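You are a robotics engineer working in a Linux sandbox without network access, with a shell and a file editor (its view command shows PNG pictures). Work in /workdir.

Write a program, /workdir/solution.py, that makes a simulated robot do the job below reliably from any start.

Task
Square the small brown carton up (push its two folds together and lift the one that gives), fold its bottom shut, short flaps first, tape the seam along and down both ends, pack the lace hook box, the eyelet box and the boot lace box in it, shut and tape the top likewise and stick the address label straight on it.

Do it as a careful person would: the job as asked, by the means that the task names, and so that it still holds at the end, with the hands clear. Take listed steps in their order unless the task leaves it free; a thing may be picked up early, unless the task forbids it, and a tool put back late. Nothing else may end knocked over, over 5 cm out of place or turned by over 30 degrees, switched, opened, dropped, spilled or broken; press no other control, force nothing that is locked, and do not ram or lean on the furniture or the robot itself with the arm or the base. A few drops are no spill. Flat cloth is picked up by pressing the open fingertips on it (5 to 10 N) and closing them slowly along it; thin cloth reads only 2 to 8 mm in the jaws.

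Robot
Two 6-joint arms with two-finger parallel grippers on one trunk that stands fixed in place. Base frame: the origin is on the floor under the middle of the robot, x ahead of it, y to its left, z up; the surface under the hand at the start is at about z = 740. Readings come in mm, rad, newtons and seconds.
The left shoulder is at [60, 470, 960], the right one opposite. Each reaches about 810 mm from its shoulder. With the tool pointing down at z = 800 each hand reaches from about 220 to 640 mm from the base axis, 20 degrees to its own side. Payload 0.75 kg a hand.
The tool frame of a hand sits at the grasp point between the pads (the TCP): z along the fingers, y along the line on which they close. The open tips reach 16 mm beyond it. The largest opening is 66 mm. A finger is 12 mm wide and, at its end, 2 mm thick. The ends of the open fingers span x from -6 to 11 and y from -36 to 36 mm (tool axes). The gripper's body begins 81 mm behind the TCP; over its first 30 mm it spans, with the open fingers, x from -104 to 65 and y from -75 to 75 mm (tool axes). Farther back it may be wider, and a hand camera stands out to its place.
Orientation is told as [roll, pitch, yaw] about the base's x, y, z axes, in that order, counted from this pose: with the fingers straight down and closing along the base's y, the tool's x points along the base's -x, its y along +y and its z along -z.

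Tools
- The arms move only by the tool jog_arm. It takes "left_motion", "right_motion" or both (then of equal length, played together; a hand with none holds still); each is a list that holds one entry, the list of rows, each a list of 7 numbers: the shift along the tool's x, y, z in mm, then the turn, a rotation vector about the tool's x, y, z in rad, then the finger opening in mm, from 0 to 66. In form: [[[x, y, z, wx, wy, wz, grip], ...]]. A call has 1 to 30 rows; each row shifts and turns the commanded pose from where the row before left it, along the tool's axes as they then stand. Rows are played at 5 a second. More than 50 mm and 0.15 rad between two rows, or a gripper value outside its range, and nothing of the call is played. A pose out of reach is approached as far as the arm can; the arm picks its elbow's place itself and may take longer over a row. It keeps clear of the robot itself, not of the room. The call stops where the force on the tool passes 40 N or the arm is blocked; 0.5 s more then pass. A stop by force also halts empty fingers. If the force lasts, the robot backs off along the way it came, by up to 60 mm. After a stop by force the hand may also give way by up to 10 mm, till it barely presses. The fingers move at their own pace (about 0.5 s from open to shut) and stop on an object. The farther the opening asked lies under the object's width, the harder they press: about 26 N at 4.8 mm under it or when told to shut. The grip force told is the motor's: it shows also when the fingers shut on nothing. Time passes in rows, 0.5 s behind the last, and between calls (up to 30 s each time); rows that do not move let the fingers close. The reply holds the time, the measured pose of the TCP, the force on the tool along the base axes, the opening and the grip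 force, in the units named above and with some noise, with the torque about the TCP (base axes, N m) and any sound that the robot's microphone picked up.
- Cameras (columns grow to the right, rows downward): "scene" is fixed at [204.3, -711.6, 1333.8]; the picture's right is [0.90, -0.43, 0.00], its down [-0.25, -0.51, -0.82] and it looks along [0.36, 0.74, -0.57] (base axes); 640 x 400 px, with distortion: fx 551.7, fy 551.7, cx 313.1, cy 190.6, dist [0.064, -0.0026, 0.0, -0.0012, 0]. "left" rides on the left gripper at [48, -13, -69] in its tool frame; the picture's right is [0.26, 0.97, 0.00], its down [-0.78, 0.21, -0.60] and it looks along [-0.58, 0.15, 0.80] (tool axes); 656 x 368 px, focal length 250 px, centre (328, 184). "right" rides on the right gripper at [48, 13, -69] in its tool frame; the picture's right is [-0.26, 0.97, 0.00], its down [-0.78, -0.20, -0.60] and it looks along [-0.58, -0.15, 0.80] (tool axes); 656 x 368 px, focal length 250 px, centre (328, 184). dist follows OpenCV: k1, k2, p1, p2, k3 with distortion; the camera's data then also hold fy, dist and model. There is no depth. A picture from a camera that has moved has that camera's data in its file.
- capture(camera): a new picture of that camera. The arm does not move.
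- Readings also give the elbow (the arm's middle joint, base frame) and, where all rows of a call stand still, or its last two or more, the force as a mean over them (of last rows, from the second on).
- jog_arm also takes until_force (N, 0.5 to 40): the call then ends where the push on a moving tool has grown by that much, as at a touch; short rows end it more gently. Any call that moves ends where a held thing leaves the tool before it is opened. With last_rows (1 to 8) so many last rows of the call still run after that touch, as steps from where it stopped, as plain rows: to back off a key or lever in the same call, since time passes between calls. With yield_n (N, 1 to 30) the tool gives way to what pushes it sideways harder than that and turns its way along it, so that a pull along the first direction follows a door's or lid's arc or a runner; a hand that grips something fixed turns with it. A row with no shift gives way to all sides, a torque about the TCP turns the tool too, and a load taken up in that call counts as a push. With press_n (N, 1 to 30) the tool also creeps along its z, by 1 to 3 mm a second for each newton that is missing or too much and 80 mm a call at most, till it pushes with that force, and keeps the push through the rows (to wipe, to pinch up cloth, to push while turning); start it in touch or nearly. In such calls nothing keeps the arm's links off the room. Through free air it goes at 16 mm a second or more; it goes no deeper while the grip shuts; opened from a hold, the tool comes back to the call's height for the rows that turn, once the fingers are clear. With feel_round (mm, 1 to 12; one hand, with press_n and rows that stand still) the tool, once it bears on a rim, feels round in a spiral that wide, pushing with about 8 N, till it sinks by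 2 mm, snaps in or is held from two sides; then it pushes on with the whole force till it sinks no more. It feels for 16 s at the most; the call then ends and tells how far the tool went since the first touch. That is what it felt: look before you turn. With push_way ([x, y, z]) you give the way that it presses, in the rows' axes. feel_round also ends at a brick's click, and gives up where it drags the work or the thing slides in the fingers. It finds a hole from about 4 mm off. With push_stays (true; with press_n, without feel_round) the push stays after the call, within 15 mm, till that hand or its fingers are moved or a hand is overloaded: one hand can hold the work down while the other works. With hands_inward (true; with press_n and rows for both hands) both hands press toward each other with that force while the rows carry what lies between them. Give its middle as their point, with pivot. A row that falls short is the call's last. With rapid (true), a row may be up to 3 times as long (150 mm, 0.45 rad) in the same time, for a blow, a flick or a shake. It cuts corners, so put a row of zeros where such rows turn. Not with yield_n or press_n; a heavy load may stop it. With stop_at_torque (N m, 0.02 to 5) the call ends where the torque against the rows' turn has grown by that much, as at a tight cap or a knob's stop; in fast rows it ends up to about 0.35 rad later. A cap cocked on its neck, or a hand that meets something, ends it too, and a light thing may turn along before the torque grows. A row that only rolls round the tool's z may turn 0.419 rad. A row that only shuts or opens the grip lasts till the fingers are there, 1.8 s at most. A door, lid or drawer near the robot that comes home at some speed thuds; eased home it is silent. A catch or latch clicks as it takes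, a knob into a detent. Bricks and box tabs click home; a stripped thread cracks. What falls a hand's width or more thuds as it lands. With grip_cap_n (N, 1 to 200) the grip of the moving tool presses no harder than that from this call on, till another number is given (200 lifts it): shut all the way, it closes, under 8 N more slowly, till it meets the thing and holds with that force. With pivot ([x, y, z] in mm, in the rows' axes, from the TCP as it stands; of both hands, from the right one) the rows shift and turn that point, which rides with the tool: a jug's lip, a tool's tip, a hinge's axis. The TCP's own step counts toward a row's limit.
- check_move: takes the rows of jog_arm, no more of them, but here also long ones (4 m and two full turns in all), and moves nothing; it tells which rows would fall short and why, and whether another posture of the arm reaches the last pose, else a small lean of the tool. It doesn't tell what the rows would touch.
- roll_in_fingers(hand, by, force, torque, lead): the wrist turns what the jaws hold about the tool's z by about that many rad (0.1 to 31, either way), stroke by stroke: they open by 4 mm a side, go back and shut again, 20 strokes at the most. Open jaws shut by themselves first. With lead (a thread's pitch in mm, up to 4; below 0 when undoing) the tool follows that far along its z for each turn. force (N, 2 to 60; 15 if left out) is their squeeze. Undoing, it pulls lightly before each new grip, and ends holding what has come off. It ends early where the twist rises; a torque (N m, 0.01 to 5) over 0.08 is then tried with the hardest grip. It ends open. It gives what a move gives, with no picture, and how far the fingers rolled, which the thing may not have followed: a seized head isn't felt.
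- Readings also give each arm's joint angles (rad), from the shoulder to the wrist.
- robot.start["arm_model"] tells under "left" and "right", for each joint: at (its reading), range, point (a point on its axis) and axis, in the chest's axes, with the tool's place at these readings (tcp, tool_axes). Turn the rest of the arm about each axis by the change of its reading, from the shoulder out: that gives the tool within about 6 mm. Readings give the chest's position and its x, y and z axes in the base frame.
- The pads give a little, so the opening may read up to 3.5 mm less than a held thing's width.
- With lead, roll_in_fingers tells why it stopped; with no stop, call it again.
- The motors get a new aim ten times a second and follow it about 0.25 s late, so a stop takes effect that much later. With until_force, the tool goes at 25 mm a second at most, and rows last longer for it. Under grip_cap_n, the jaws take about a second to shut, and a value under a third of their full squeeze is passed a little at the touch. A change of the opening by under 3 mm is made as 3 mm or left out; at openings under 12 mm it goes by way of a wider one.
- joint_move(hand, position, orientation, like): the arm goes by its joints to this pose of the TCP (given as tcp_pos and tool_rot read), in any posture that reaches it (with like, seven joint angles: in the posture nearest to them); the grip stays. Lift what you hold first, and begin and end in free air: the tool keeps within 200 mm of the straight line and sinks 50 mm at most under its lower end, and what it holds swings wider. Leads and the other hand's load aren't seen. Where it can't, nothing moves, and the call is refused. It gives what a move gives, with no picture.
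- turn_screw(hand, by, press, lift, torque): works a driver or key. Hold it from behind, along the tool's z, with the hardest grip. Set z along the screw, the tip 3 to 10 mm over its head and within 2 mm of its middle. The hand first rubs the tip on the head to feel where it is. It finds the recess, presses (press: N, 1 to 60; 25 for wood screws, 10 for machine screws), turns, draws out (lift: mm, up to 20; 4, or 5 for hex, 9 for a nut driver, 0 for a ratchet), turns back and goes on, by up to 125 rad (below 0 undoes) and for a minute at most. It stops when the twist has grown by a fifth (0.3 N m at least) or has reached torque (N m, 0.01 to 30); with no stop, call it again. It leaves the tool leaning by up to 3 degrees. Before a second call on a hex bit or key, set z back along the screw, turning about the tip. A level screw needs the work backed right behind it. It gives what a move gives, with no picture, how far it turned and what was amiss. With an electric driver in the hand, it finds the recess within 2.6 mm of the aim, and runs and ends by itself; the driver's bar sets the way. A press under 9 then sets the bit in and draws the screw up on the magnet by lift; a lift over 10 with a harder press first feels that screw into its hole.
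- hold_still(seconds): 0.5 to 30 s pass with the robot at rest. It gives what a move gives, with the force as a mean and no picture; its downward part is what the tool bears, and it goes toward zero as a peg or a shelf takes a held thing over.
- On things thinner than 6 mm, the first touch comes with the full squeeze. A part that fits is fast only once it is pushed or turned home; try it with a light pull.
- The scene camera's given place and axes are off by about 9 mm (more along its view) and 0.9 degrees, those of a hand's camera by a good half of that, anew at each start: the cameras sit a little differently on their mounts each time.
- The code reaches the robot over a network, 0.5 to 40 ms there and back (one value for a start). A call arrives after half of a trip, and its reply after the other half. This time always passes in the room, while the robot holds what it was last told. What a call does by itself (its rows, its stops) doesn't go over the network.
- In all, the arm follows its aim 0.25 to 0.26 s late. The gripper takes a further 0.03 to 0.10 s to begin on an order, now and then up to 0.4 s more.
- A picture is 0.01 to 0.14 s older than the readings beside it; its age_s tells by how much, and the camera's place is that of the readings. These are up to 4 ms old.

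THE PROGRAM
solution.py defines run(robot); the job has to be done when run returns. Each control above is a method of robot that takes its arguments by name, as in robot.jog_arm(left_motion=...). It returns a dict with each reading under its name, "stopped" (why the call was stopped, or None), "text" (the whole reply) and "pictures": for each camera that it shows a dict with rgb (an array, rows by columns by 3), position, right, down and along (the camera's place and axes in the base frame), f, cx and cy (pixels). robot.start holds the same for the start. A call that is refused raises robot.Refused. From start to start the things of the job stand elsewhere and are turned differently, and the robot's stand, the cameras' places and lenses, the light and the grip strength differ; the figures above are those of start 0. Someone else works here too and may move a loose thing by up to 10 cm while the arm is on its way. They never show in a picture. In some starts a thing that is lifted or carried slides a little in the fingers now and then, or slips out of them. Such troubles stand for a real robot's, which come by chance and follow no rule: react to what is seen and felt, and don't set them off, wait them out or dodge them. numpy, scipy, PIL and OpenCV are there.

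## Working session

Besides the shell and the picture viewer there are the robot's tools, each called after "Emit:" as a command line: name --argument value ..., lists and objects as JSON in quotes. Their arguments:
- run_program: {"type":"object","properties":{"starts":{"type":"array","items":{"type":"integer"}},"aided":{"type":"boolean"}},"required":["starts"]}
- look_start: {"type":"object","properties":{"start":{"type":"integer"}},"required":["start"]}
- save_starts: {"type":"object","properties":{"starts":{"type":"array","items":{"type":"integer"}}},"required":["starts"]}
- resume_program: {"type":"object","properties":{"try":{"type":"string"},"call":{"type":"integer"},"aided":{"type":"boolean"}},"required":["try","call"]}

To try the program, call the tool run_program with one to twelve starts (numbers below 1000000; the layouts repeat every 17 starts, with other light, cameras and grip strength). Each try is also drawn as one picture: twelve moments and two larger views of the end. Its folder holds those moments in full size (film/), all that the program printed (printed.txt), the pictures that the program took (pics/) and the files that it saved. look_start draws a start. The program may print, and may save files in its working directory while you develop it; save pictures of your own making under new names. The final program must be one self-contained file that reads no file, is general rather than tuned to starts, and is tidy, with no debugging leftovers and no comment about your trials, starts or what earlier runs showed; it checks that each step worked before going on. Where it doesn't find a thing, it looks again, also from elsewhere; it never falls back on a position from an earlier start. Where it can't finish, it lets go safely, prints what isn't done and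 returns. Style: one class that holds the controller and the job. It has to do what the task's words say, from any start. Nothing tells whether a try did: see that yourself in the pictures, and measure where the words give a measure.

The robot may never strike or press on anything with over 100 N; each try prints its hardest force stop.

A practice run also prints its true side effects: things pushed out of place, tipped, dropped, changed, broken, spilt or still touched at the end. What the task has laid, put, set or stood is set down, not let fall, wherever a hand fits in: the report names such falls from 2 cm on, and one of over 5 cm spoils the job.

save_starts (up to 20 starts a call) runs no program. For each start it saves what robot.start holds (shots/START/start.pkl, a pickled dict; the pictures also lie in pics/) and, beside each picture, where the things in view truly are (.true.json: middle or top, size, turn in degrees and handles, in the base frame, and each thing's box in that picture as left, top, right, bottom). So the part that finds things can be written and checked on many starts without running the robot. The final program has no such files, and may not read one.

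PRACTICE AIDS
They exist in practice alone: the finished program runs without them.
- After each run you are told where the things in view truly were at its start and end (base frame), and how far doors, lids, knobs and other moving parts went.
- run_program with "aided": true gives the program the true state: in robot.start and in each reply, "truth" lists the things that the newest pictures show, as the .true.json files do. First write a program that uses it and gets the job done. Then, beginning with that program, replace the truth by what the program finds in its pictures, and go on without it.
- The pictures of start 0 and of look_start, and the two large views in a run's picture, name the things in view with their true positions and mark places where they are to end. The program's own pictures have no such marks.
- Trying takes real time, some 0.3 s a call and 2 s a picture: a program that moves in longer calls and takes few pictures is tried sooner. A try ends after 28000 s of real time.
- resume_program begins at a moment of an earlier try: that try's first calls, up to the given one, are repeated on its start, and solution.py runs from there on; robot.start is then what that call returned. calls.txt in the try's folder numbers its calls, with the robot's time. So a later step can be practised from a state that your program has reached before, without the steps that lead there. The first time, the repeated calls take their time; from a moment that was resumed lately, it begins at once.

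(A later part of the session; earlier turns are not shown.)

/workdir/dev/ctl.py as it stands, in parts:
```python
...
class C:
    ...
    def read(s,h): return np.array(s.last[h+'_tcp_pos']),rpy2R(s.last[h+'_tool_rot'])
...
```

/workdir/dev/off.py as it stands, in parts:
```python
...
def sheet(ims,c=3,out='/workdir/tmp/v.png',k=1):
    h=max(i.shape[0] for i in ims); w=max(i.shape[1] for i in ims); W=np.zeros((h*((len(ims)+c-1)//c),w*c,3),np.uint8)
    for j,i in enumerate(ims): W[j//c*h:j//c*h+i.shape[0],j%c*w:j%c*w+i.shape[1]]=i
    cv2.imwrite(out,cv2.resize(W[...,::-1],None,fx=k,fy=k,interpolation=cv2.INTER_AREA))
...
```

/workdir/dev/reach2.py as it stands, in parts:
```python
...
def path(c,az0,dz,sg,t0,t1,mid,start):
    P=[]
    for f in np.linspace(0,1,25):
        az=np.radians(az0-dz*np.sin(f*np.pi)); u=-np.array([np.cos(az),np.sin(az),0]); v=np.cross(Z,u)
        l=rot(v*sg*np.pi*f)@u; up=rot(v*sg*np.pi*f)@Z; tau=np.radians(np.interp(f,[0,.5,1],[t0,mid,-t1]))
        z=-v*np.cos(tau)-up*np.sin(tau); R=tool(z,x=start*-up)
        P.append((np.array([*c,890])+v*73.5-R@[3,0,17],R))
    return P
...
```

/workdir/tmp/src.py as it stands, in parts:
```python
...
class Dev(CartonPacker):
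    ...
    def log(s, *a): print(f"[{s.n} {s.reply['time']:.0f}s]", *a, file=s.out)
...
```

```bash
cd /workdir && sed -n '1,/def free_spot/p' src/50_square.py && awk '{print $1,$2,$4}' runs/103_start244/calls.txt | sed -n '85,135p' | tr '\n' ';'; ls runs/103_start244/pics | tail -30 | tr '\n' ' '; ls runs/103_start243/pics | tail -75 | tr '\n' ' '
```

```text
    # ----------------------------------------------------------------------------------- squaring and standing up

    def push_board(self):
        """Push the board a little to the left if it takes up the place where both hands can work on the carton."""
        needed = upturned_carton(np.r_[RIGHTMOST_SPOT, 90, np.zeros(4)])
        if self.leeway(needed, *(set(self.things) - {'board'}), fixtures=False) > 0:
            return

        def way(dip):
            place = self.place_of('board')
            return [absolute(place, tip_at(np.array([0, along - BOARD[1] / 2, up]), pointing(90, dip)))
                    for along, up in ((-18, 110), (-18, 0), (BOARD_SHIFT - 4, 2), (BOARD_SHIFT - 20, 6))]

        ways = ((dip, way(dip)[:2]) for dip in (68, 76))
        _, before, end, clear = way(self.prepare('right', ways, ['table', 'carton'], 66))
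        self.move(12, right=shifted(before, 12 * Z))
        self.settle('right')
        self.move(4, right=(*before, -6 * Z))
        self.move(4, right=(*shifted(end, (self.miss('right')[2] - 2) * Z), 6 * unit(end[0] - before[0])))
        self.move(8, right=clear)
        self.nudge('right', 110 * Z)
        by = self.place_of('board')[1][:2, 1] * BOARD_SHIFT
        for name in ('board', *GOODS):
            self.things[name].at[:2] += by

    def by_lying(self, along, up):
        """A point by the lying carton: from the middle of its lower wall toward its right fold, and over the table."""
        at = self.things['carton'].at
        return np.r_[at[:2], TABLE + up] + along * level(at[2])

    def lower_finger(self, along, up, axes, out):
        """The pose that has the end of the lower finger, this far off the tool's axis, at a point by the carton."""
        return tip_at(self.by_lying(along, up), axes, FINGERTIP - Y * out * np.sign(axes[2, 1]))

    def stop_way(self, heading, dip, roll):
        """How the shut left fingers come to stand on the table, with their upper edge against the left fold."""
        axes = pointing(self.things['carton'].at[2] + heading, dip, roll)
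        return [self.lower_finger(along, up, axes, 2.5) for along, up in ((-140, 95), (-114, 12), (-104, 0))]

    def hook(self, roll, angle, out=0, dx=0, dz=0):
        """The pose of the right fingertip at the right fold, or this far out from it, with the carton thus open."""
        along, up, _ = blend(X, Y, angle) * (2 * SHORT + 1 + out)
        axes = pointing(self.things['carton'].at[2] + 180, 65, roll)
        return self.lower_finger(LONG + along + dx, CARD + up + dz, axes, 20)

    def leaning(self, roll, angle):
        """The same, bearing down on the fold, so that the carton does not slide while it is leant over."""
        return (*self.hook(roll, angle, np.interp(angle, (108, 134), (-8, -1))), -np.interp(angle, (100, 125), (7, 0)) * Z)

    def hook_way(self, roll):
        first = self.things['carton'].at[3]
        return [self.hook(roll, first, 15, 0, 85), self.hook(roll, first, 11)] + [
            self.hook(roll, angle) for angle in np.linspace(first, 133, 6)]

    def squaring_room(self, enough):
        """The least room that hands and carton would have in squaring it and standing it up, where it lies."""
        at, ignore = self.things['carton'].at, ('carton', 'table', *SIDE)
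        room = self.leeway(lying_carton(np.r_[at[:3], 133]), 'carton', fixtures=False)
        for hand, way, choices, opening in (('right', self.hook_way, ROLLS, 40), ('left', self.stop_way, STOPS, 0),
                                            ('right', self.raising_way, RAISINGS, 52)):
            if room >= enough:
                options = ((choice, way(*choice)) for choice in choices)
                room = min(room, self.choose(hand, options, ignore, opening, enough).room)
        return room

    def roomy_place(self):
        """The nearest place for the flat carton that leaves good room to work, or else as much as there is."""
        here = self.things['carton'].at
        places = [np.array([*place, here[3]], float)
                  for place in product(range(340, 480, 15), range(-240, -50, 15), range(-111, -68, 7))]
        places.sort(key=lambda at: np.linalg.norm((at - here) * [1, 1, 3, 0]))
        for enough, at in product((16, 10, 5, 0), places):
            with self.supposing('carton', at):
                if self.leeway(lying_carton(at), 'carton') > enough and self.squaring_room(enough) >= enough:
                    return at
        raise RuntimeError('there is no room to square the carton')

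    def slide_flat(self):
        """Press both right fingertips on the flat carton and slide it to where there is room to work on it."""
        carton, goal = self.things['carton'], self.roomy_place()

        def way(heading, dip):
            pose = tip_at(np.array([SHORT, 0, 3 * CARD]), pointing(heading, dip))
            start, end = (absolute((np.r_[at[:2], TABLE], yawed(at[2])), pose) for at in (carton.at, goal))
            return [shifted(start, 170 * Z), start, end, shifted(end, 140 * Z)]

        _, start, end, above = self.reach_for('right', 'carton', way, list(product((90, 135), (86, 80))), 66, ['table'])
        self.move(15, right=shifted(start, 12 * Z))
        self.move(4, 3, right=(*start, -14 * Z))
        self.move(8, right=(*end, 5 * unit(end[0] - start[0]) - 14 * Z))
        self.move(4, 3, right=end)
        carton.at = goal
        self.move(8, right=above)
        self.inspect('carton', 'right')

    def break_open(self, roll, height):
        """Push the flat carton's folds together and lift the right one, which gives only if met at its crease."""
        carton, along, stop = self.things['carton'], level(self.things['carton'].at[2]), self.aim('left')
        self.move(4, 2, right=(*self.hook(roll, 0, 10, 0, -CARD), -8 * Z))
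        table, rise = self.miss('right')[2], height - 1

        def squeeze(angle, force, up):
            self.move(5, 4, left=(*stop, force * along - 6 * Z),
                      right=(*self.hook(roll, angle, 0, 0, table + up), -force * along))
            return (self.miss('right') - self.miss('left')) @ along

        for _ in range(4):
            self.move(3, right=self.hook(roll, 0, 9, 0, table + rise - CARD))
            spare = squeeze(0, 6, rise - CARD)
            error = rise + self.miss('right')[2] - height
            if abs(error) < 0.7:
                break
            rise -= 0.8 * error
        carton.at[:2] += np.clip(spare + 1, -8, 8) * along[:2]
        for angle, force, up in ((0, 22, rise - CARD), (17, 22, 0), (35, 10, 0)):
            spare = squeeze(angle, force, up)
            if spare < -10 and self.width('right') < 41:
                self.move(5, right=self.hook(roll, angle, 0, 0, 25), left=shifted(stop, 15 * Z))
                return False
        if spare > 7:
            self.move(5, right=(*self.hook(roll, 2, 0, 0, table), -10 * along), left=(*stop, 10 * along))
            self.move(5, right=self.hook(roll, 2, 10, 0, table), left=shifted(stop, -5 * along))
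        return spare <= 7

    def square_up(self):
        """Open the flat carton, and lean it over the other way till its creases let it stand square."""
        carton, heights = self.things['carton'], [9.5, 10.3, 9, 11, 8.2, 9.5, 10.3]
        carton.spread, carton.least = (12, 12, 5, 20), (-np.inf, -np.inf, -np.inf, 2)
        while carton.at[3] < 84:
            if not heights:
                raise RuntimeError('the carton does not open square')
            for enough in (8, 6, 3, 0):
                if carton.at[3] < 60 and self.squaring_room(enough) < enough:
                    self.slide_flat()
            self.reach_for('left', 'carton', self.stop_way, STOPS, 0, ['table'])
            roll, = self.prepare('right', ((choice, self.hook_way(*choice)) for choice in ROLLS), ('carton', 'table'), 40)
            if self.refresh('carton', [self.snap('right'), self.snap('left')], 'right') < 15:
                self.open_carton(roll, heights.pop(0))
            self.inspect('carton', 'right')

    def open_carton(self, roll, height):
        carton = self.things['carton']
        axes, angle = self.aim('left')[1], carton.at[3]
        self.move(left=self.lower_finger(-114, 12, axes, 2.5), right=self.hook(roll, angle, 11, 0, 8))
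        self.settle(*SIDE)
        self.move(4, left=(*self.lower_finger(-112, 0, axes, 2.5), -5 * Z))
        self.move(4, left=self.lower_finger(-104, self.miss('left')[2] - 1, axes, 2.5))
        if angle > 8 or self.break_open(roll, height):
            self.move(5, left=self.aim('left'), right=self.hook(roll, angle if angle > 8 else 35, 0, -8))
            self.play(right=[self.hook(roll, a, 0, -7) for a in np.linspace(max(angle, 35), 82, 13)])
            if np.linalg.norm(self.miss('right')) > 18:
                self.play(right=[self.hook(roll, a, 0, -3) for a in range(77, 30, -5)])
                raise RuntimeError('the opening carton is caught on something')
            self.move(3, 4, right=self.leaning(roll, 81))
            carton.at[3] = 90
            self.nudge('left', 15 * unit(Z - axes[:, 2]))
            self.withdraw('left', 190)
            self.play(right=[self.leaning(roll, a) for a in np.linspace(82, 138, 14)])
            self.wait(30)
            self.play(right=[self.hook(roll, a, 0, -9, np.interp(a, (70, 100, 130), (12, 0, -6)))
                             for a in range(125, 69, -5)])
            self.nudge('right', 40 * Z)
        else:
            self.withdraw('left')
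        self.withdraw('right', 70)
        self.park('left')

    @staticmethod
    def pinch(crease, yaw, pitch, heading=0, aside=0, back=38):
        """The pose of the fingers on a long flap; it rises by this pitch from its crease, toward the carton's right."""
        axes = yawed(yaw - 90) @ spin(1, np.radians(pitch))
        return tip_at(crease + axes @ [-back, aside, 0], axes @ pointing(heading, 0, -90), 3 * X)

    @staticmethod
    def right_crease(spot, rim):
        return np.r_[spot[:2], rim] + (SHORT + CARD / 2) * level(spot[2] - 90)

    def free_spot(self, spot, shape, needs=lambda at: []):
85 200.6 capture;86 206.1 jog_arm;87 206.1 capture;88 209.2 jog_arm;89 209.2 capture;90 209.2 capture;91 210.7 jog_arm;92 211.4 jog_arm;93 212.1 jog_arm;94 212.8 jog_arm;95 213.9 jog_arm;96 216.7 jog_arm;97 218.4 jog_arm;98 221.1 jog_arm;99 222.8 jog_arm;100 223.5 joint_move;101 229.8 jog_arm;102 232.8 jog_arm;103 234.5 jog_arm;104 236.4 jog_arm;105 238.1 jog_arm;106 240.0 jog_arm;107 242.3 jog_arm;108 242.3 capture;109 244.7 jog_arm;110 248.8 jog_arm;111 248.8 capture;112 252.9 jog_arm;113 252.9 capture;114 259.8 jog_arm;115 260.5 jog_arm;116 260.5 capture;117 263.6 jog_arm;118 263.6 capture;119 263.6 capture;120 265.1 jog_arm;121 265.8 jog_arm;122 266.5 jog_arm;123 267.2 jog_arm;124 268.4 jog_arm;125 270.9 jog_arm;126 272.6 jog_arm;127 275.3 jog_arm;128 277.0 jog_arm;129 277.8 joint_move;130 284.1 jog_arm;131 287.0 jog_arm;132 288.7 jog_arm;133 290.6 jog_arm;134 292.4 jog_arm;135 294.3 jog_arm;198_right.json 198_right.png 201_left.json 201_left.png 204_scene.json 204_scene.png 207_left.json 207_left.png 209_right.json 209_right.png 210_left.json 210_left.png 230_right.json 230_right.png 233_left.json 233_left.png 235_scene.json 235_scene.png 238_left.json 238_left.png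 240_right.json 240_right.png 241_left.json 241_left.png 260_right.json 260_right.png 264_left.json 264_left.png 266_scene.json 266_scene.png 676_right.png 678_scene.json 678_scene.png 680_right.json 680_right.png 703_right.json 703_right.png 705_right.json 705_right.png 707_scene.json 707_scene.png 709_left.json 709_left.png 730_right.json 730_right.png 756_right.json 756_right.png 758_right.json 758_right.png 760_scene.json 760_scene.png 763_right.json 763_right.png 790_right.json 790_right.png 802_right.json 802_right.png 805_scene.json 805_scene.png 815_right.json 815_right.png 817_scene.json 817_scene.png 845_right.json 845_right.png 849_left.json 849_left.png 851_scene.json 851_scene.png 857_right.json 857_right.png 876_right.json 876_right.png 879_left.json 879_left.png 881_scene.json 881_scene.png 895_right.json 895_right.png 897_scene.json 897_scene.png 909_right.json 909_right.png 911_scene.json 911_scene.png 938_right.json 938_right.png 941_left.json 941_left.png 943_scene.json 943_scene.png 950_right.json 950_right.png 968_right.json 968_right.png 971_left.json 971_left.png 973_scene.json 973_scene.png 986_right.json 986_right.png 988_scene.json 988_scene.png 998_right.json 998_right.png 
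```

View /workdir/runs/103_start243/film.png

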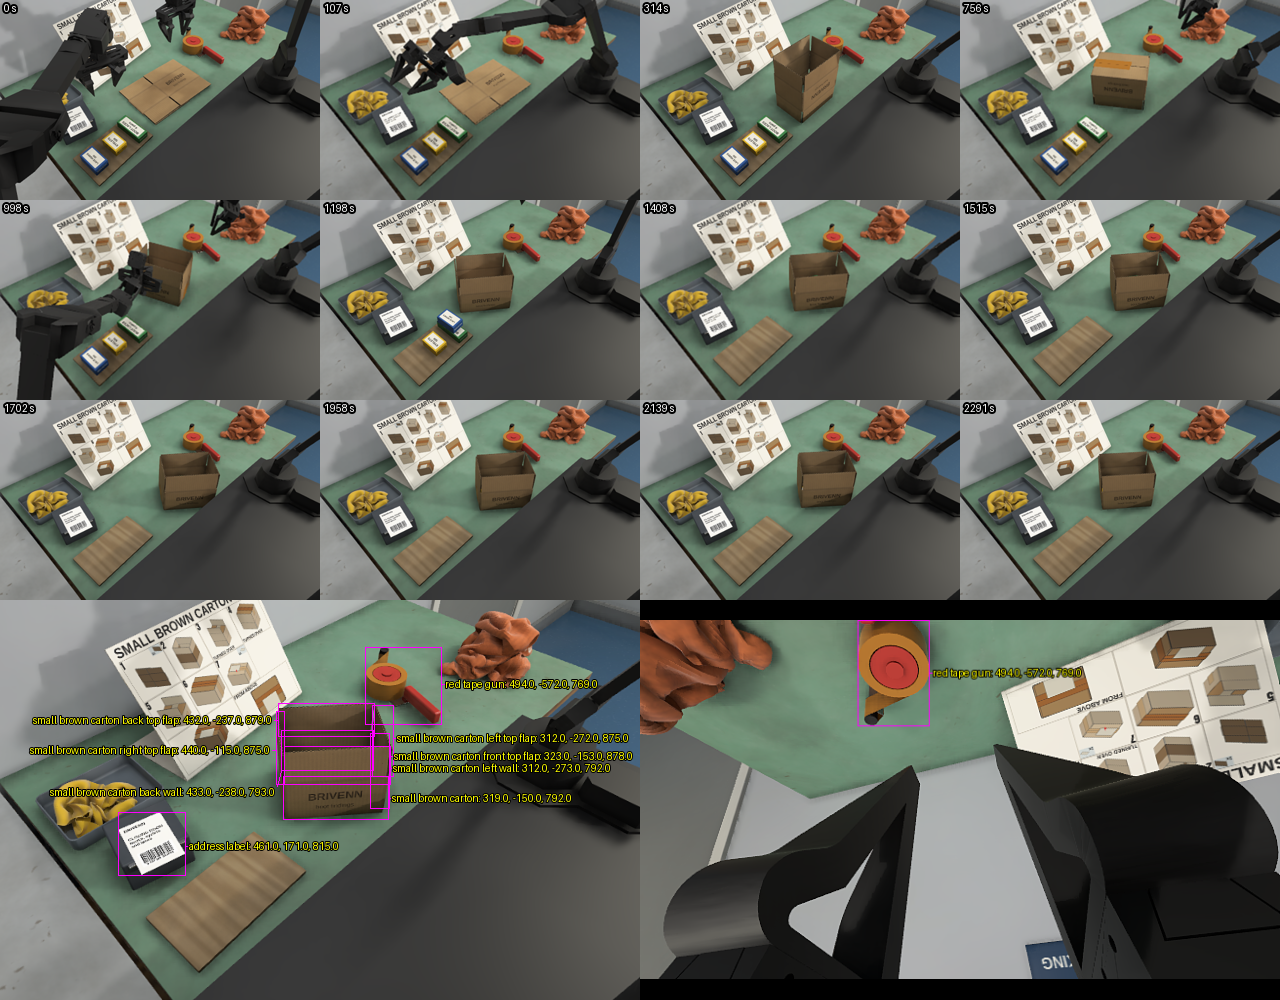

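View /workdir/runs/103_start244/film.png

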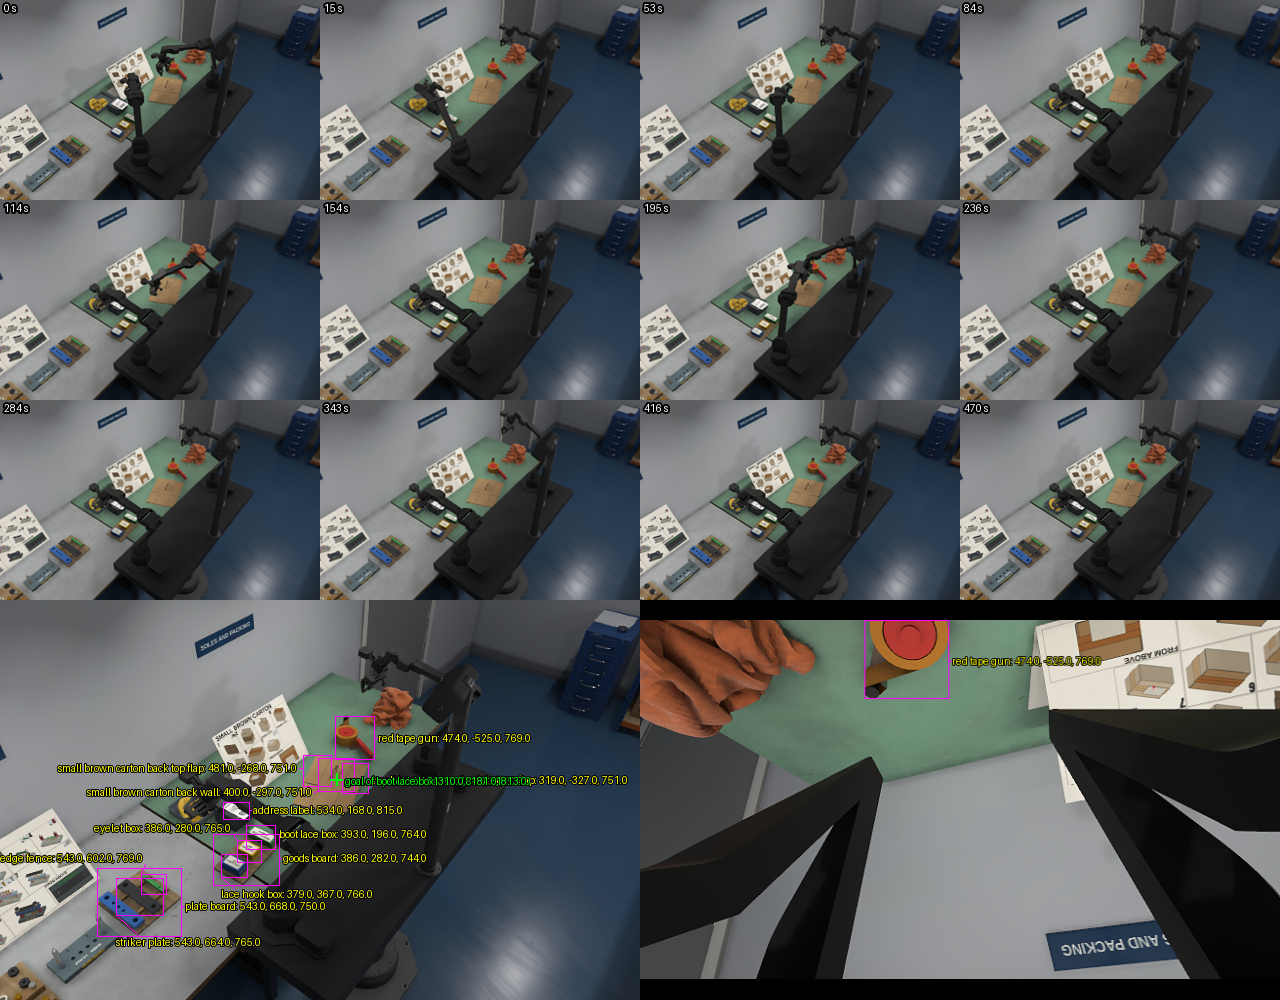

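```bash
cd /workdir && python3 - <<'E'
import glob,re
for f in sorted(glob.glob('runs/*/log.txt')):
    if not re.match(r'runs/(09[0-9]|10[01])_',f): continue
    L=open(f).read().split('===== crease2')
    if len(L)<2: continue
    ls=[l for l in L[1].split('===== tape2')[0].split('\n') if 'TRUE' in l and ' W ' in l]
    if not ls: continue
    fl=lambda l:{k:int(v) for k,v in re.findall(r"'(\w+T)': (-?\d+)",l)}
    a=fl(ls[0]); m=re.search(r'measure carton.* to \[([^\]]*)\]',L[1])
    if max(a.get('frontT',0),a.get('backT',0))>=3: print(f[5:17],a,'end',fl(ls[-1]),'tries',len(L)-1,'est',m and m.group(1).split()[4:])
E
cat dev/t6.py | head -40; cat runs/103_start244/pics/{207,210,238,241}_left.json | tr -d ' \n' | cut -c1-900
```

```text
097_start170 {'backT': 63} end {'backT': 62} tries 4 est ['50.4', '3.7', '0.7', '83.7']
097_start177 {'backT': 22, 'rightT': 2} end {'backT': 22} tries 4 est ['20.4', '2.5', '0.5', '-25.']
exec(open('/workdir/dev/mock.py').read())
for i in map(int,sys.argv[1:]) if sys.argv[1:] else range(17):
    s=Mock(i); t=time.time(); c=s.things['carton']; a0=c.at.copy()
    try:
        s.push_board(); s.square_up(); s.rooms.append(f'drag{(c.at-a0)[:2].round()}')
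        s.stand_up(); s.start_short_flaps(); s.crease_short_flaps(); s.shift_carton(BOTTOM_SPOT); s.rooms.append(f"B{(s.things['carton'].at[:3]-BOTTOM_SPOT).round()}"); s.shut_and_tape(); s.turn_over(); s.rooms.append(f"U{(s.things['carton'].at[:3]).round()}"); s.shift_carton(TOP_SPOT); s.rooms.append(f"T{(s.things['carton'].at[:3]-TOP_SPOT).round()}")
        for n in GOODS: s.pack(n)
        s.crease_short_flaps(); s.shut_and_tape(); s.stick_label(); r='ok'
    except Exception as e:
        r=str(e)+' @'+'>'.join(f.name for f in traceback.extract_tb(e.__traceback__)[1:4]) if isinstance(e,RuntimeError) else traceback.format_exc()[-700:]
    print(i,r,*s.rooms,f"{s.reply['time']:.0f}s cpu{time.time()-t:.0f}",flush=True)
{"position":[322.2,31.8,895.4],"right":[0.4935,-0.662,0.5641],"down":[-0.7968,-0.0843,0.5983],"along":[-0.3485,-0.7447,-0.5692],"f":250.3,"cx":328.0,"cy":184.0,"age_s":0.022}{"position":[322.2,30.8,895.9],"right":[0.4928,-0.661,0.5658],"down":[-0.7974,-0.0829,0.5977],"along":[-0.3483,-0.7458,-0.5679],"f":250.3,"cx":328.0,"cy":184.0,"age_s":0.02}{"position":[323.1,30.8,896.6],"right":[0.4895,-0.661,0.5688],"down":[-0.7986,-0.078,0.5968],"along":[-0.3501,-0.7463,-0.5661],"f":250.3,"cx":328.0,"cy":184.0,"age_s":0.023}{"position":[322.4,30.0,896.8],"right":[0.4868,-0.6623,0.5695],"down":[-0.8014,-0.0792,0.5929],"along":[-0.3476,-0.745,-0.5692],"f":250.3,"cx":328.0,"cy":184.0,"age_s":0.025}
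```

```bash
cd /workdir && python3 - <<'E'
import sys; sys.path.insert(0,'dev'); from sheet import sheet
d='runs/103_start243/pics/'
sheet([d+x+'.png' for x in ('730_right','790_right','802_right','815_right','845_right','849_left')],'/workdir/tmp/v.png',3,0.66)
E
```

```text
(no output)
```

View /workdir/tmp/v.png

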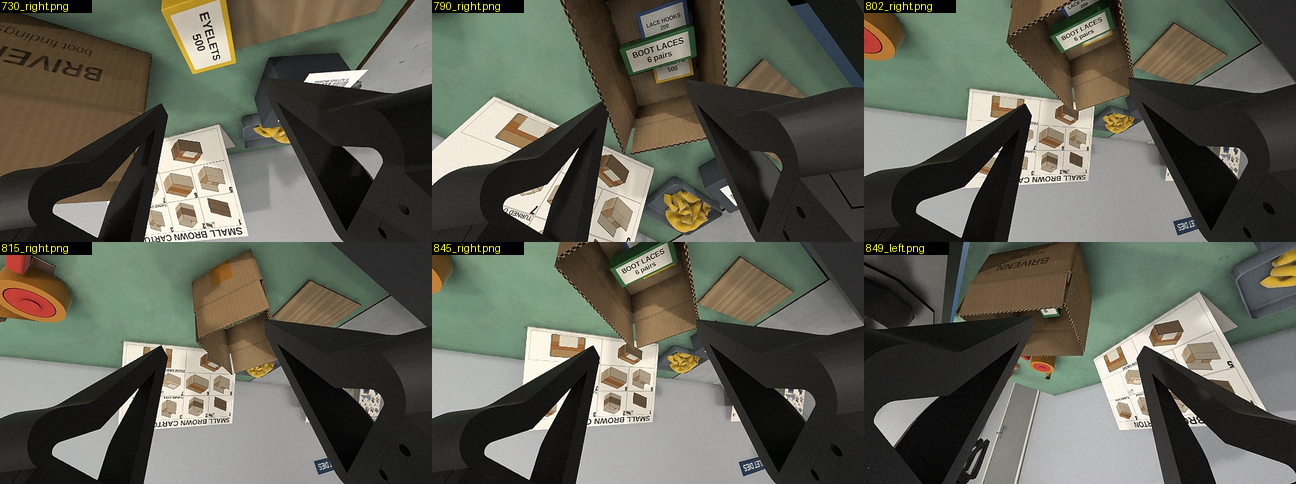

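```bash
cd /workdir; wc -l src/*.py; cat src/50_square.py
```

```text
   352 src/10_head.py
   366 src/20_motion.py
   216 src/30_vision.py
   153 src/40_survey.py
   296 src/50_square.py
   463 src/60_shut.py
   236 src/70_pack.py
    63 src/80_job.py
     4 src/90_run.py
  2149 total

    # ----------------------------------------------------------------------------------- squaring and standing up

    def push_board(self):
        """Push the board a little to the left if it takes up the place where both hands can work on the carton."""
        needed = upturned_carton(np.r_[RIGHTMOST_SPOT, 90, np.zeros(4)])
        if self.leeway(needed, *(set(self.things) - {'board'}), fixtures=False) > 0:
            return

        def way(dip):
            place = self.place_of('board')
            return [absolute(place, tip_at(np.array([0, along - BOARD[1] / 2, up]), pointing(90, dip)))
                    for along, up in ((-18, 110), (-18, 0), (BOARD_SHIFT - 4, 2), (BOARD_SHIFT - 20, 6))]

        ways = ((dip, way(dip)[:2]) for dip in (68, 76))
        _, before, end, clear = way(self.prepare('right', ways, ['table', 'carton'], 66))
        self.move(12, right=shifted(before, 12 * Z))
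        self.settle('right')
        self.move(4, right=(*before, -6 * Z))
        self.move(4, right=(*shifted(end, (self.miss('right')[2] - 2) * Z), 6 * unit(end[0] - before[0])))
        self.move(8, right=clear)
        self.nudge('right', 110 * Z)
        by = self.place_of('board')[1][:2, 1] * BOARD_SHIFT
        for name in ('board', *GOODS):
            self.things[name].at[:2] += by

    def by_lying(self, along, up):
        """A point by the lying carton: from the middle of its lower wall toward its right fold, and over the table."""
        at = self.things['carton'].at
        return np.r_[at[:2], TABLE + up] + along * level(at[2])

    def lower_finger(self, along, up, axes, out):
        """The pose that has the end of the lower finger, this far off the tool's axis, at a point by the carton."""
        return tip_at(self.by_lying(along, up), axes, FINGERTIP - Y * out * np.sign(axes[2, 1]))

    def stop_way(self, heading, dip, roll):
        """How the shut left fingers come to stand on the table, with their upper edge against the left fold."""
        axes = pointing(self.things['carton'].at[2] + heading, dip, roll)
        return [self.lower_finger(along, up, axes, 2.5) for along, up in ((-140, 95), (-114, 12), (-104, 0))]

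    def hook(self, roll, angle, out=0, dx=0, dz=0):
        """The pose of the right fingertip at the right fold, or this far out from it, with the carton thus open."""
        along, up, _ = blend(X, Y, angle) * (2 * SHORT + 1 + out)
        axes = pointing(self.things['carton'].at[2] + 180, 65, roll)
        return self.lower_finger(LONG + along + dx, CARD + up + dz, axes, 20)

    def leaning(self, roll, angle):
        """The same, bearing down on the fold, so that the carton does not slide while it is leant over."""
        return (*self.hook(roll, angle, np.interp(angle, (108, 134), (-8, -1))), -np.interp(angle, (100, 125), (7, 0)) * Z)

    def hook_way(self, roll):
        first = self.things['carton'].at[3]
        return [self.hook(roll, first, 15, 0, 85), self.hook(roll, first, 11)] + [
            self.hook(roll, angle) for angle in np.linspace(first, 133, 6)]

    def squaring_room(self, enough):
        """The least room that hands and carton would have in squaring it and standing it up, where it lies."""
        at, ignore = self.things['carton'].at, ('carton', 'table', *SIDE)
        room = self.leeway(lying_carton(np.r_[at[:3], 133]), 'carton', fixtures=False)
        for hand, way, choices, opening in (('right', self.hook_way, ROLLS, 40), ('left', self.stop_way, STOPS, 0),
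                                            ('right', self.raising_way, RAISINGS, 52)):
            if room >= enough:
                options = ((choice, way(*choice)) for choice in choices)
                room = min(room, self.choose(hand, options, ignore, opening, enough).room)
        return room

    def roomy_place(self):
        """The nearest place for the flat carton that leaves good room to work, or else as much as there is."""
        here = self.things['carton'].at
        places = [np.array([*place, here[3]], float)
                  for place in product(range(340, 480, 15), range(-240, -50, 15), range(-111, -68, 7))]
        places.sort(key=lambda at: np.linalg.norm((at - here) * [1, 1, 3, 0]))
        for enough, at in product((16, 10, 5, 0), places):
            with self.supposing('carton', at):
                if self.leeway(lying_carton(at), 'carton') > enough and self.squaring_room(enough) >= enough:
                    return at
        raise RuntimeError('there is no room to square the carton')

    def slide_flat(self):
        """Press both right fingertips on the flat carton and slide it to where there is room to work on it."""
        carton, goal = self.things['carton'], self.roomy_place()

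        def way(heading, dip):
            pose = tip_at(np.array([SHORT, 0, 3 * CARD]), pointing(heading, dip))
            start, end = (absolute((np.r_[at[:2], TABLE], yawed(at[2])), pose) for at in (carton.at, goal))
            return [shifted(start, 170 * Z), start, end, shifted(end, 140 * Z)]

        _, start, end, above = self.reach_for('right', 'carton', way, list(product((90, 135), (86, 80))), 66, ['table'])
        self.move(15, right=shifted(start, 12 * Z))
        self.move(4, 3, right=(*start, -14 * Z))
        self.move(8, right=(*end, 5 * unit(end[0] - start[0]) - 14 * Z))
        self.move(4, 3, right=end)
        carton.at = goal
        self.move(8, right=above)
        self.inspect('carton', 'right')

    def break_open(self, roll, height):
        """Push the flat carton's folds together and lift the right one, which gives only if met at its crease."""
        carton, along, stop = self.things['carton'], level(self.things['carton'].at[2]), self.aim('left')
        self.move(4, 2, right=(*self.hook(roll, 0, 10, 0, -CARD), -8 * Z))
        table, rise = self.miss('right')[2], height - 1

        def squeeze(angle, force, up):
            self.move(5, 4, left=(*stop, force * along - 6 * Z),
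                      right=(*self.hook(roll, angle, 0, 0, table + up), -force * along))
            return (self.miss('right') - self.miss('left')) @ along

        for _ in range(4):
            self.move(3, right=self.hook(roll, 0, 9, 0, table + rise - CARD))
            spare = squeeze(0, 6, rise - CARD)
            error = rise + self.miss('right')[2] - height
            if abs(error) < 0.7:
                break
            rise -= 0.8 * error
        carton.at[:2] += np.clip(spare + 1, -8, 8) * along[:2]
        for angle, force, up in ((0, 22, rise - CARD), (17, 22, 0), (35, 10, 0)):
            spare = squeeze(angle, force, up)
            if spare < -10 and self.width('right') < 41:
                self.move(5, right=self.hook(roll, angle, 0, 0, 25), left=shifted(stop, 15 * Z))
                return False
        if spare > 7:
            self.move(5, right=(*self.hook(roll, 2, 0, 0, table), -10 * along), left=(*stop, 10 * along))
            self.move(5, right=self.hook(roll, 2, 10, 0, table), left=shifted(stop, -5 * along))
        return spare <= 7

    def square_up(self):
        """Open the flat carton, and lean it over the other way till its creases let it stand square."""
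        carton, heights = self.things['carton'], [9.5, 10.3, 9, 11, 8.2, 9.5, 10.3]
        carton.spread, carton.least = (12, 12, 5, 20), (-np.inf, -np.inf, -np.inf, 2)
        while carton.at[3] < 84:
            if not heights:
                raise RuntimeError('the carton does not open square')
            for enough in (8, 6, 3, 0):
                if carton.at[3] < 60 and self.squaring_room(enough) < enough:
                    self.slide_flat()
            self.reach_for('left', 'carton', self.stop_way, STOPS, 0, ['table'])
            roll, = self.prepare('right', ((choice, self.hook_way(*choice)) for choice in ROLLS), ('carton', 'table'), 40)
            if self.refresh('carton', [self.snap('right'), self.snap('left')], 'right') < 15:
                self.open_carton(roll, heights.pop(0))
            self.inspect('carton', 'right')

    def open_carton(self, roll, height):
        carton = self.things['carton']
        axes, angle = self.aim('left')[1], carton.at[3]
        self.move(left=self.lower_finger(-114, 12, axes, 2.5), right=self.hook(roll, angle, 11, 0, 8))
        self.settle(*SIDE)
        self.move(4, left=(*self.lower_finger(-112, 0, axes, 2.5), -5 * Z))
        self.move(4, left=self.lower_finger(-104, self.miss('left')[2] - 1, axes, 2.5))
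        if angle > 8 or self.break_open(roll, height):
            self.move(5, left=self.aim('left'), right=self.hook(roll, angle if angle > 8 else 35, 0, -8))
            self.play(right=[self.hook(roll, a, 0, -7) for a in np.linspace(max(angle, 35), 82, 13)])
            if np.linalg.norm(self.miss('right')) > 18:
                self.play(right=[self.hook(roll, a, 0, -3) for a in range(77, 30, -5)])
                raise RuntimeError('the opening carton is caught on something')
            self.move(3, 4, right=self.leaning(roll, 81))
            carton.at[3] = 90
            self.nudge('left', 15 * unit(Z - axes[:, 2]))
            self.withdraw('left', 190)
            self.play(right=[self.leaning(roll, a) for a in np.linspace(82, 138, 14)])
            self.wait(30)
            self.play(right=[self.hook(roll, a, 0, -9, np.interp(a, (70, 100, 130), (12, 0, -6)))
                             for a in range(125, 69, -5)])
            self.nudge('right', 40 * Z)
        else:
            self.withdraw('left')
        self.withdraw('right', 70)
        self.park('left')

    @staticmethod
    def pinch(crease, yaw, pitch, heading=0, aside=0, back=38):
        """The pose of the fingers on a long flap; it rises by this pitch from its crease, toward the carton's right."""
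        axes = yawed(yaw - 90) @ spin(1, np.radians(pitch))
        return tip_at(crease + axes @ [-back, aside, 0], axes @ pointing(heading, 0, -90), 3 * X)

    @staticmethod
    def right_crease(spot, rim):
        return np.r_[spot[:2], rim] + (SHORT + CARD / 2) * level(spot[2] - 90)

    def free_spot(self, spot, shape, needs=lambda at: []):
        """The place near this one where the standing carton has room, and a way for each (hand, opening, ways)."""
        best, found = -np.inf, None
        for cost, shift in SHIFTS:
            at = np.r_[np.add(spot, shift), 90, np.zeros(4)]
            if 10 - cost > best:
                room = min(10, self.leeway(shape(at), 'carton') - 5)
                for hand, opening, ways in needs(at) if room - cost > best else []:
                    if room - cost > best:
                        room = min(room, self.choose(hand, ways, ('carton', *SIDE), opening, room).room)
                if room > self.least_room() and room - cost > best:
                    best, found = room - cost, at
        if found is None:
            raise RuntimeError('there is no free place for the carton')
        return found

    def raising_way(self, heading, dip, spot=FOLDING_SPOT):
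        """How the right hand takes the lying carton by its upper bottom flap and stands it on its top flaps.

        The carton is swung only in the air, since dragging it sideways would shut its soft creases again.
        """
        yaw = self.things['carton'].at[2] + 180
        crease = self.by_lying(0, 2 * SHORT + 1.5 * CARD) + HIGH * level(yaw + 90)
        end = self.right_crease(spot, TABLE + FLAP + 2 * HIGH)
        start, rest = self.pinch(crease, yaw, dip, heading), self.pinch(end, spot[2], 90, heading)
        lifted = crease + 115 * Z + 20 * level(yaw - 90)
        swing = [self.pinch(lifted + (end + 60 * Z - lifted) * [t, t, t ** 4], yaw + (spot[2] - yaw) * t,
                            dip + (90 - dip) * t, heading) for t in np.linspace(0, 1, 8)]
        before = shifted(start, 62 * level(yaw + 90) - 3 * Z)
        return [shifted(before, 30 * Z), before, start, *swing, rest]

    def carry_by_flap(self, way):
        """Shut the fingers on a flap at the way's first pose, carry the carton along it and let go."""
        self.move(12, right=way[0])
        self.settle('right')
        if not 1 < self.fingers('right', 0) < 7:
            self.fingers('right', 52)
            self.nudge('right', -65 * way[0][1][:, 2], 12)
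            raise RuntimeError('the fingers missed the flap')
        self.play(right=[pose for a, b in zip(way, way[1:-1]) for pose in between(a, b, 15, 4.5)])
        self.set_down('right', way[-1], 28)
        self.fingers('right', 36)

    def stand_up(self):
        """Stand the squared carton on its top flaps."""
        carton, spot = self.things['carton'], self.free_spot(FOLDING_SPOT, upturned_carton)
        way = self.reach_for('right', 'carton', self.raising_way, [(*choice, spot) for choice in RAISINGS], 52)
        self.move(right=way[1])
        self.carry_by_flap(way[2:])
        spot[3] = carton.at[3]
        self.stands(upturned_carton, spot, TABLE + FLAP + 2 * HIGH)
        self.nudge('right', -80 * self.aim('right')[1][:, 2])
        self.inspect('carton', 'right', 'left')

    def stands(self, shape, at, rim):
        """Note that the carton now stands with open flaps, whose long creases are at this height."""
        self.add('carton', shape, at, ('card',), ('amber',), (12, 12, 6, 5, 15, 15, 15, 15), range(-30, 150, 10)).rim = rim
        self.spot = None

    def working_ways(self, at):
        """The tightest ways that the hands take at the carton if it stands here: in taping it and clamping it."""
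        with self.supposing('carton', at):
            flap, aside, (dips,), (roll,) = LONG_PUSHERS['left']
            holding = self.pushing(flap, 100, dips, roll, aside), self.holding(*ON_SEAM), self.holding(*BY_SEAM)
            needs = [('right', 22, [(None, self.far_way(*FAR_STARTS[2]) + self.near_way(NEAR_PITCHES[-1]))]),
                     ('left', 66, [(None, [pose[:2] for pose in holding])])]
            if self.things['carton'].shape is upturned_carton:
                needs += self.turning_ways(np.r_[at[:2], TURNED_YAW], 0.15)
            return needs

    def shift_carton(self, spot):
        """Lift the carton by a long flap and stand it on the free place nearest to the spot."""
        carton = self.things['carton']
        spot = self.free_spot(spot, carton.shape, self.working_ways)

        def way(heading):
            pitch = 90 - carton.at[4]
            start = self.pinch(self.right_crease(carton.at, carton.rim), carton.at[2], pitch, heading)
            end = self.pinch(self.right_crease(spot, carton.rim), spot[2], pitch, heading)
            return [shifted(start, -85 * start[1][:, 2]), start, shifted(start, 28 * Z), shifted(end, 28 * Z), end]

        self.carry_by_flap(self.reach_for('right', 'carton', way, [(0,), (15,), (-15,)], 60)[1:])
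        carton.at[:3] = self.spot = spot[:3]
        self.nudge('right', -80 * self.aim('right')[1][:, 2])
        self.inspect('carton', 'right', 'left')

    def push_back(self, wall):
        """If the carton has strayed from its spot toward a wall's side (right, far, left, near), push it back by that wall."""
        carton, inward = self.things['carton'], level(self.spot[2] + 90 + 90 * wall)
        stray = (self.spot[:2] - carton.at[:2]) @ inward[:2]
        if stray < (12 if wall == 3 else 18):
            return
        goal = np.r_[carton.at[:2] + stray * inward[:2], self.spot[2]]

        def pose(at, gap, dip, roll):
            heading, half = at[2] + 90 + 90 * wall, (SHORT, LONG)[wall % 2] + CARD + gap
            return tip_at(np.r_[at[:2], carton.rim - 60] - half * level(heading), pointing(heading, dip, roll))

        def way(*stance):
            return [shifted(pose(carton.at, 26, *stance), 130 * Z), pose(carton.at, 26, *stance), pose(goal, 3, *stance)]

        ways = [(stance, way(*stance)) for stance in product((45, 58, 68, 32), (0, 180))]
        hand = max(SIDE, key=lambda hand: self.choose(hand, ways, ['carton'], 66).room)
        _, before, end = way(*self.prepare(hand, ways, ['carton'], 66))
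        self.move(**{hand: before})
        self.settle(hand)
        with suppress(RuntimeError):
            self.move(6, **{hand: end})
        carton.at[:3] = goal
        self.nudge(hand, -22 * inward)
        self.withdraw(hand)
        self.inspect('carton', hand, other(hand))

    def put_back(self):
        """Push the carton back to its spot by each wall that a hand has room for."""
        for wall in (3, 0, 2, 1):
            with suppress(RuntimeError):
                self.push_back(wall)
```

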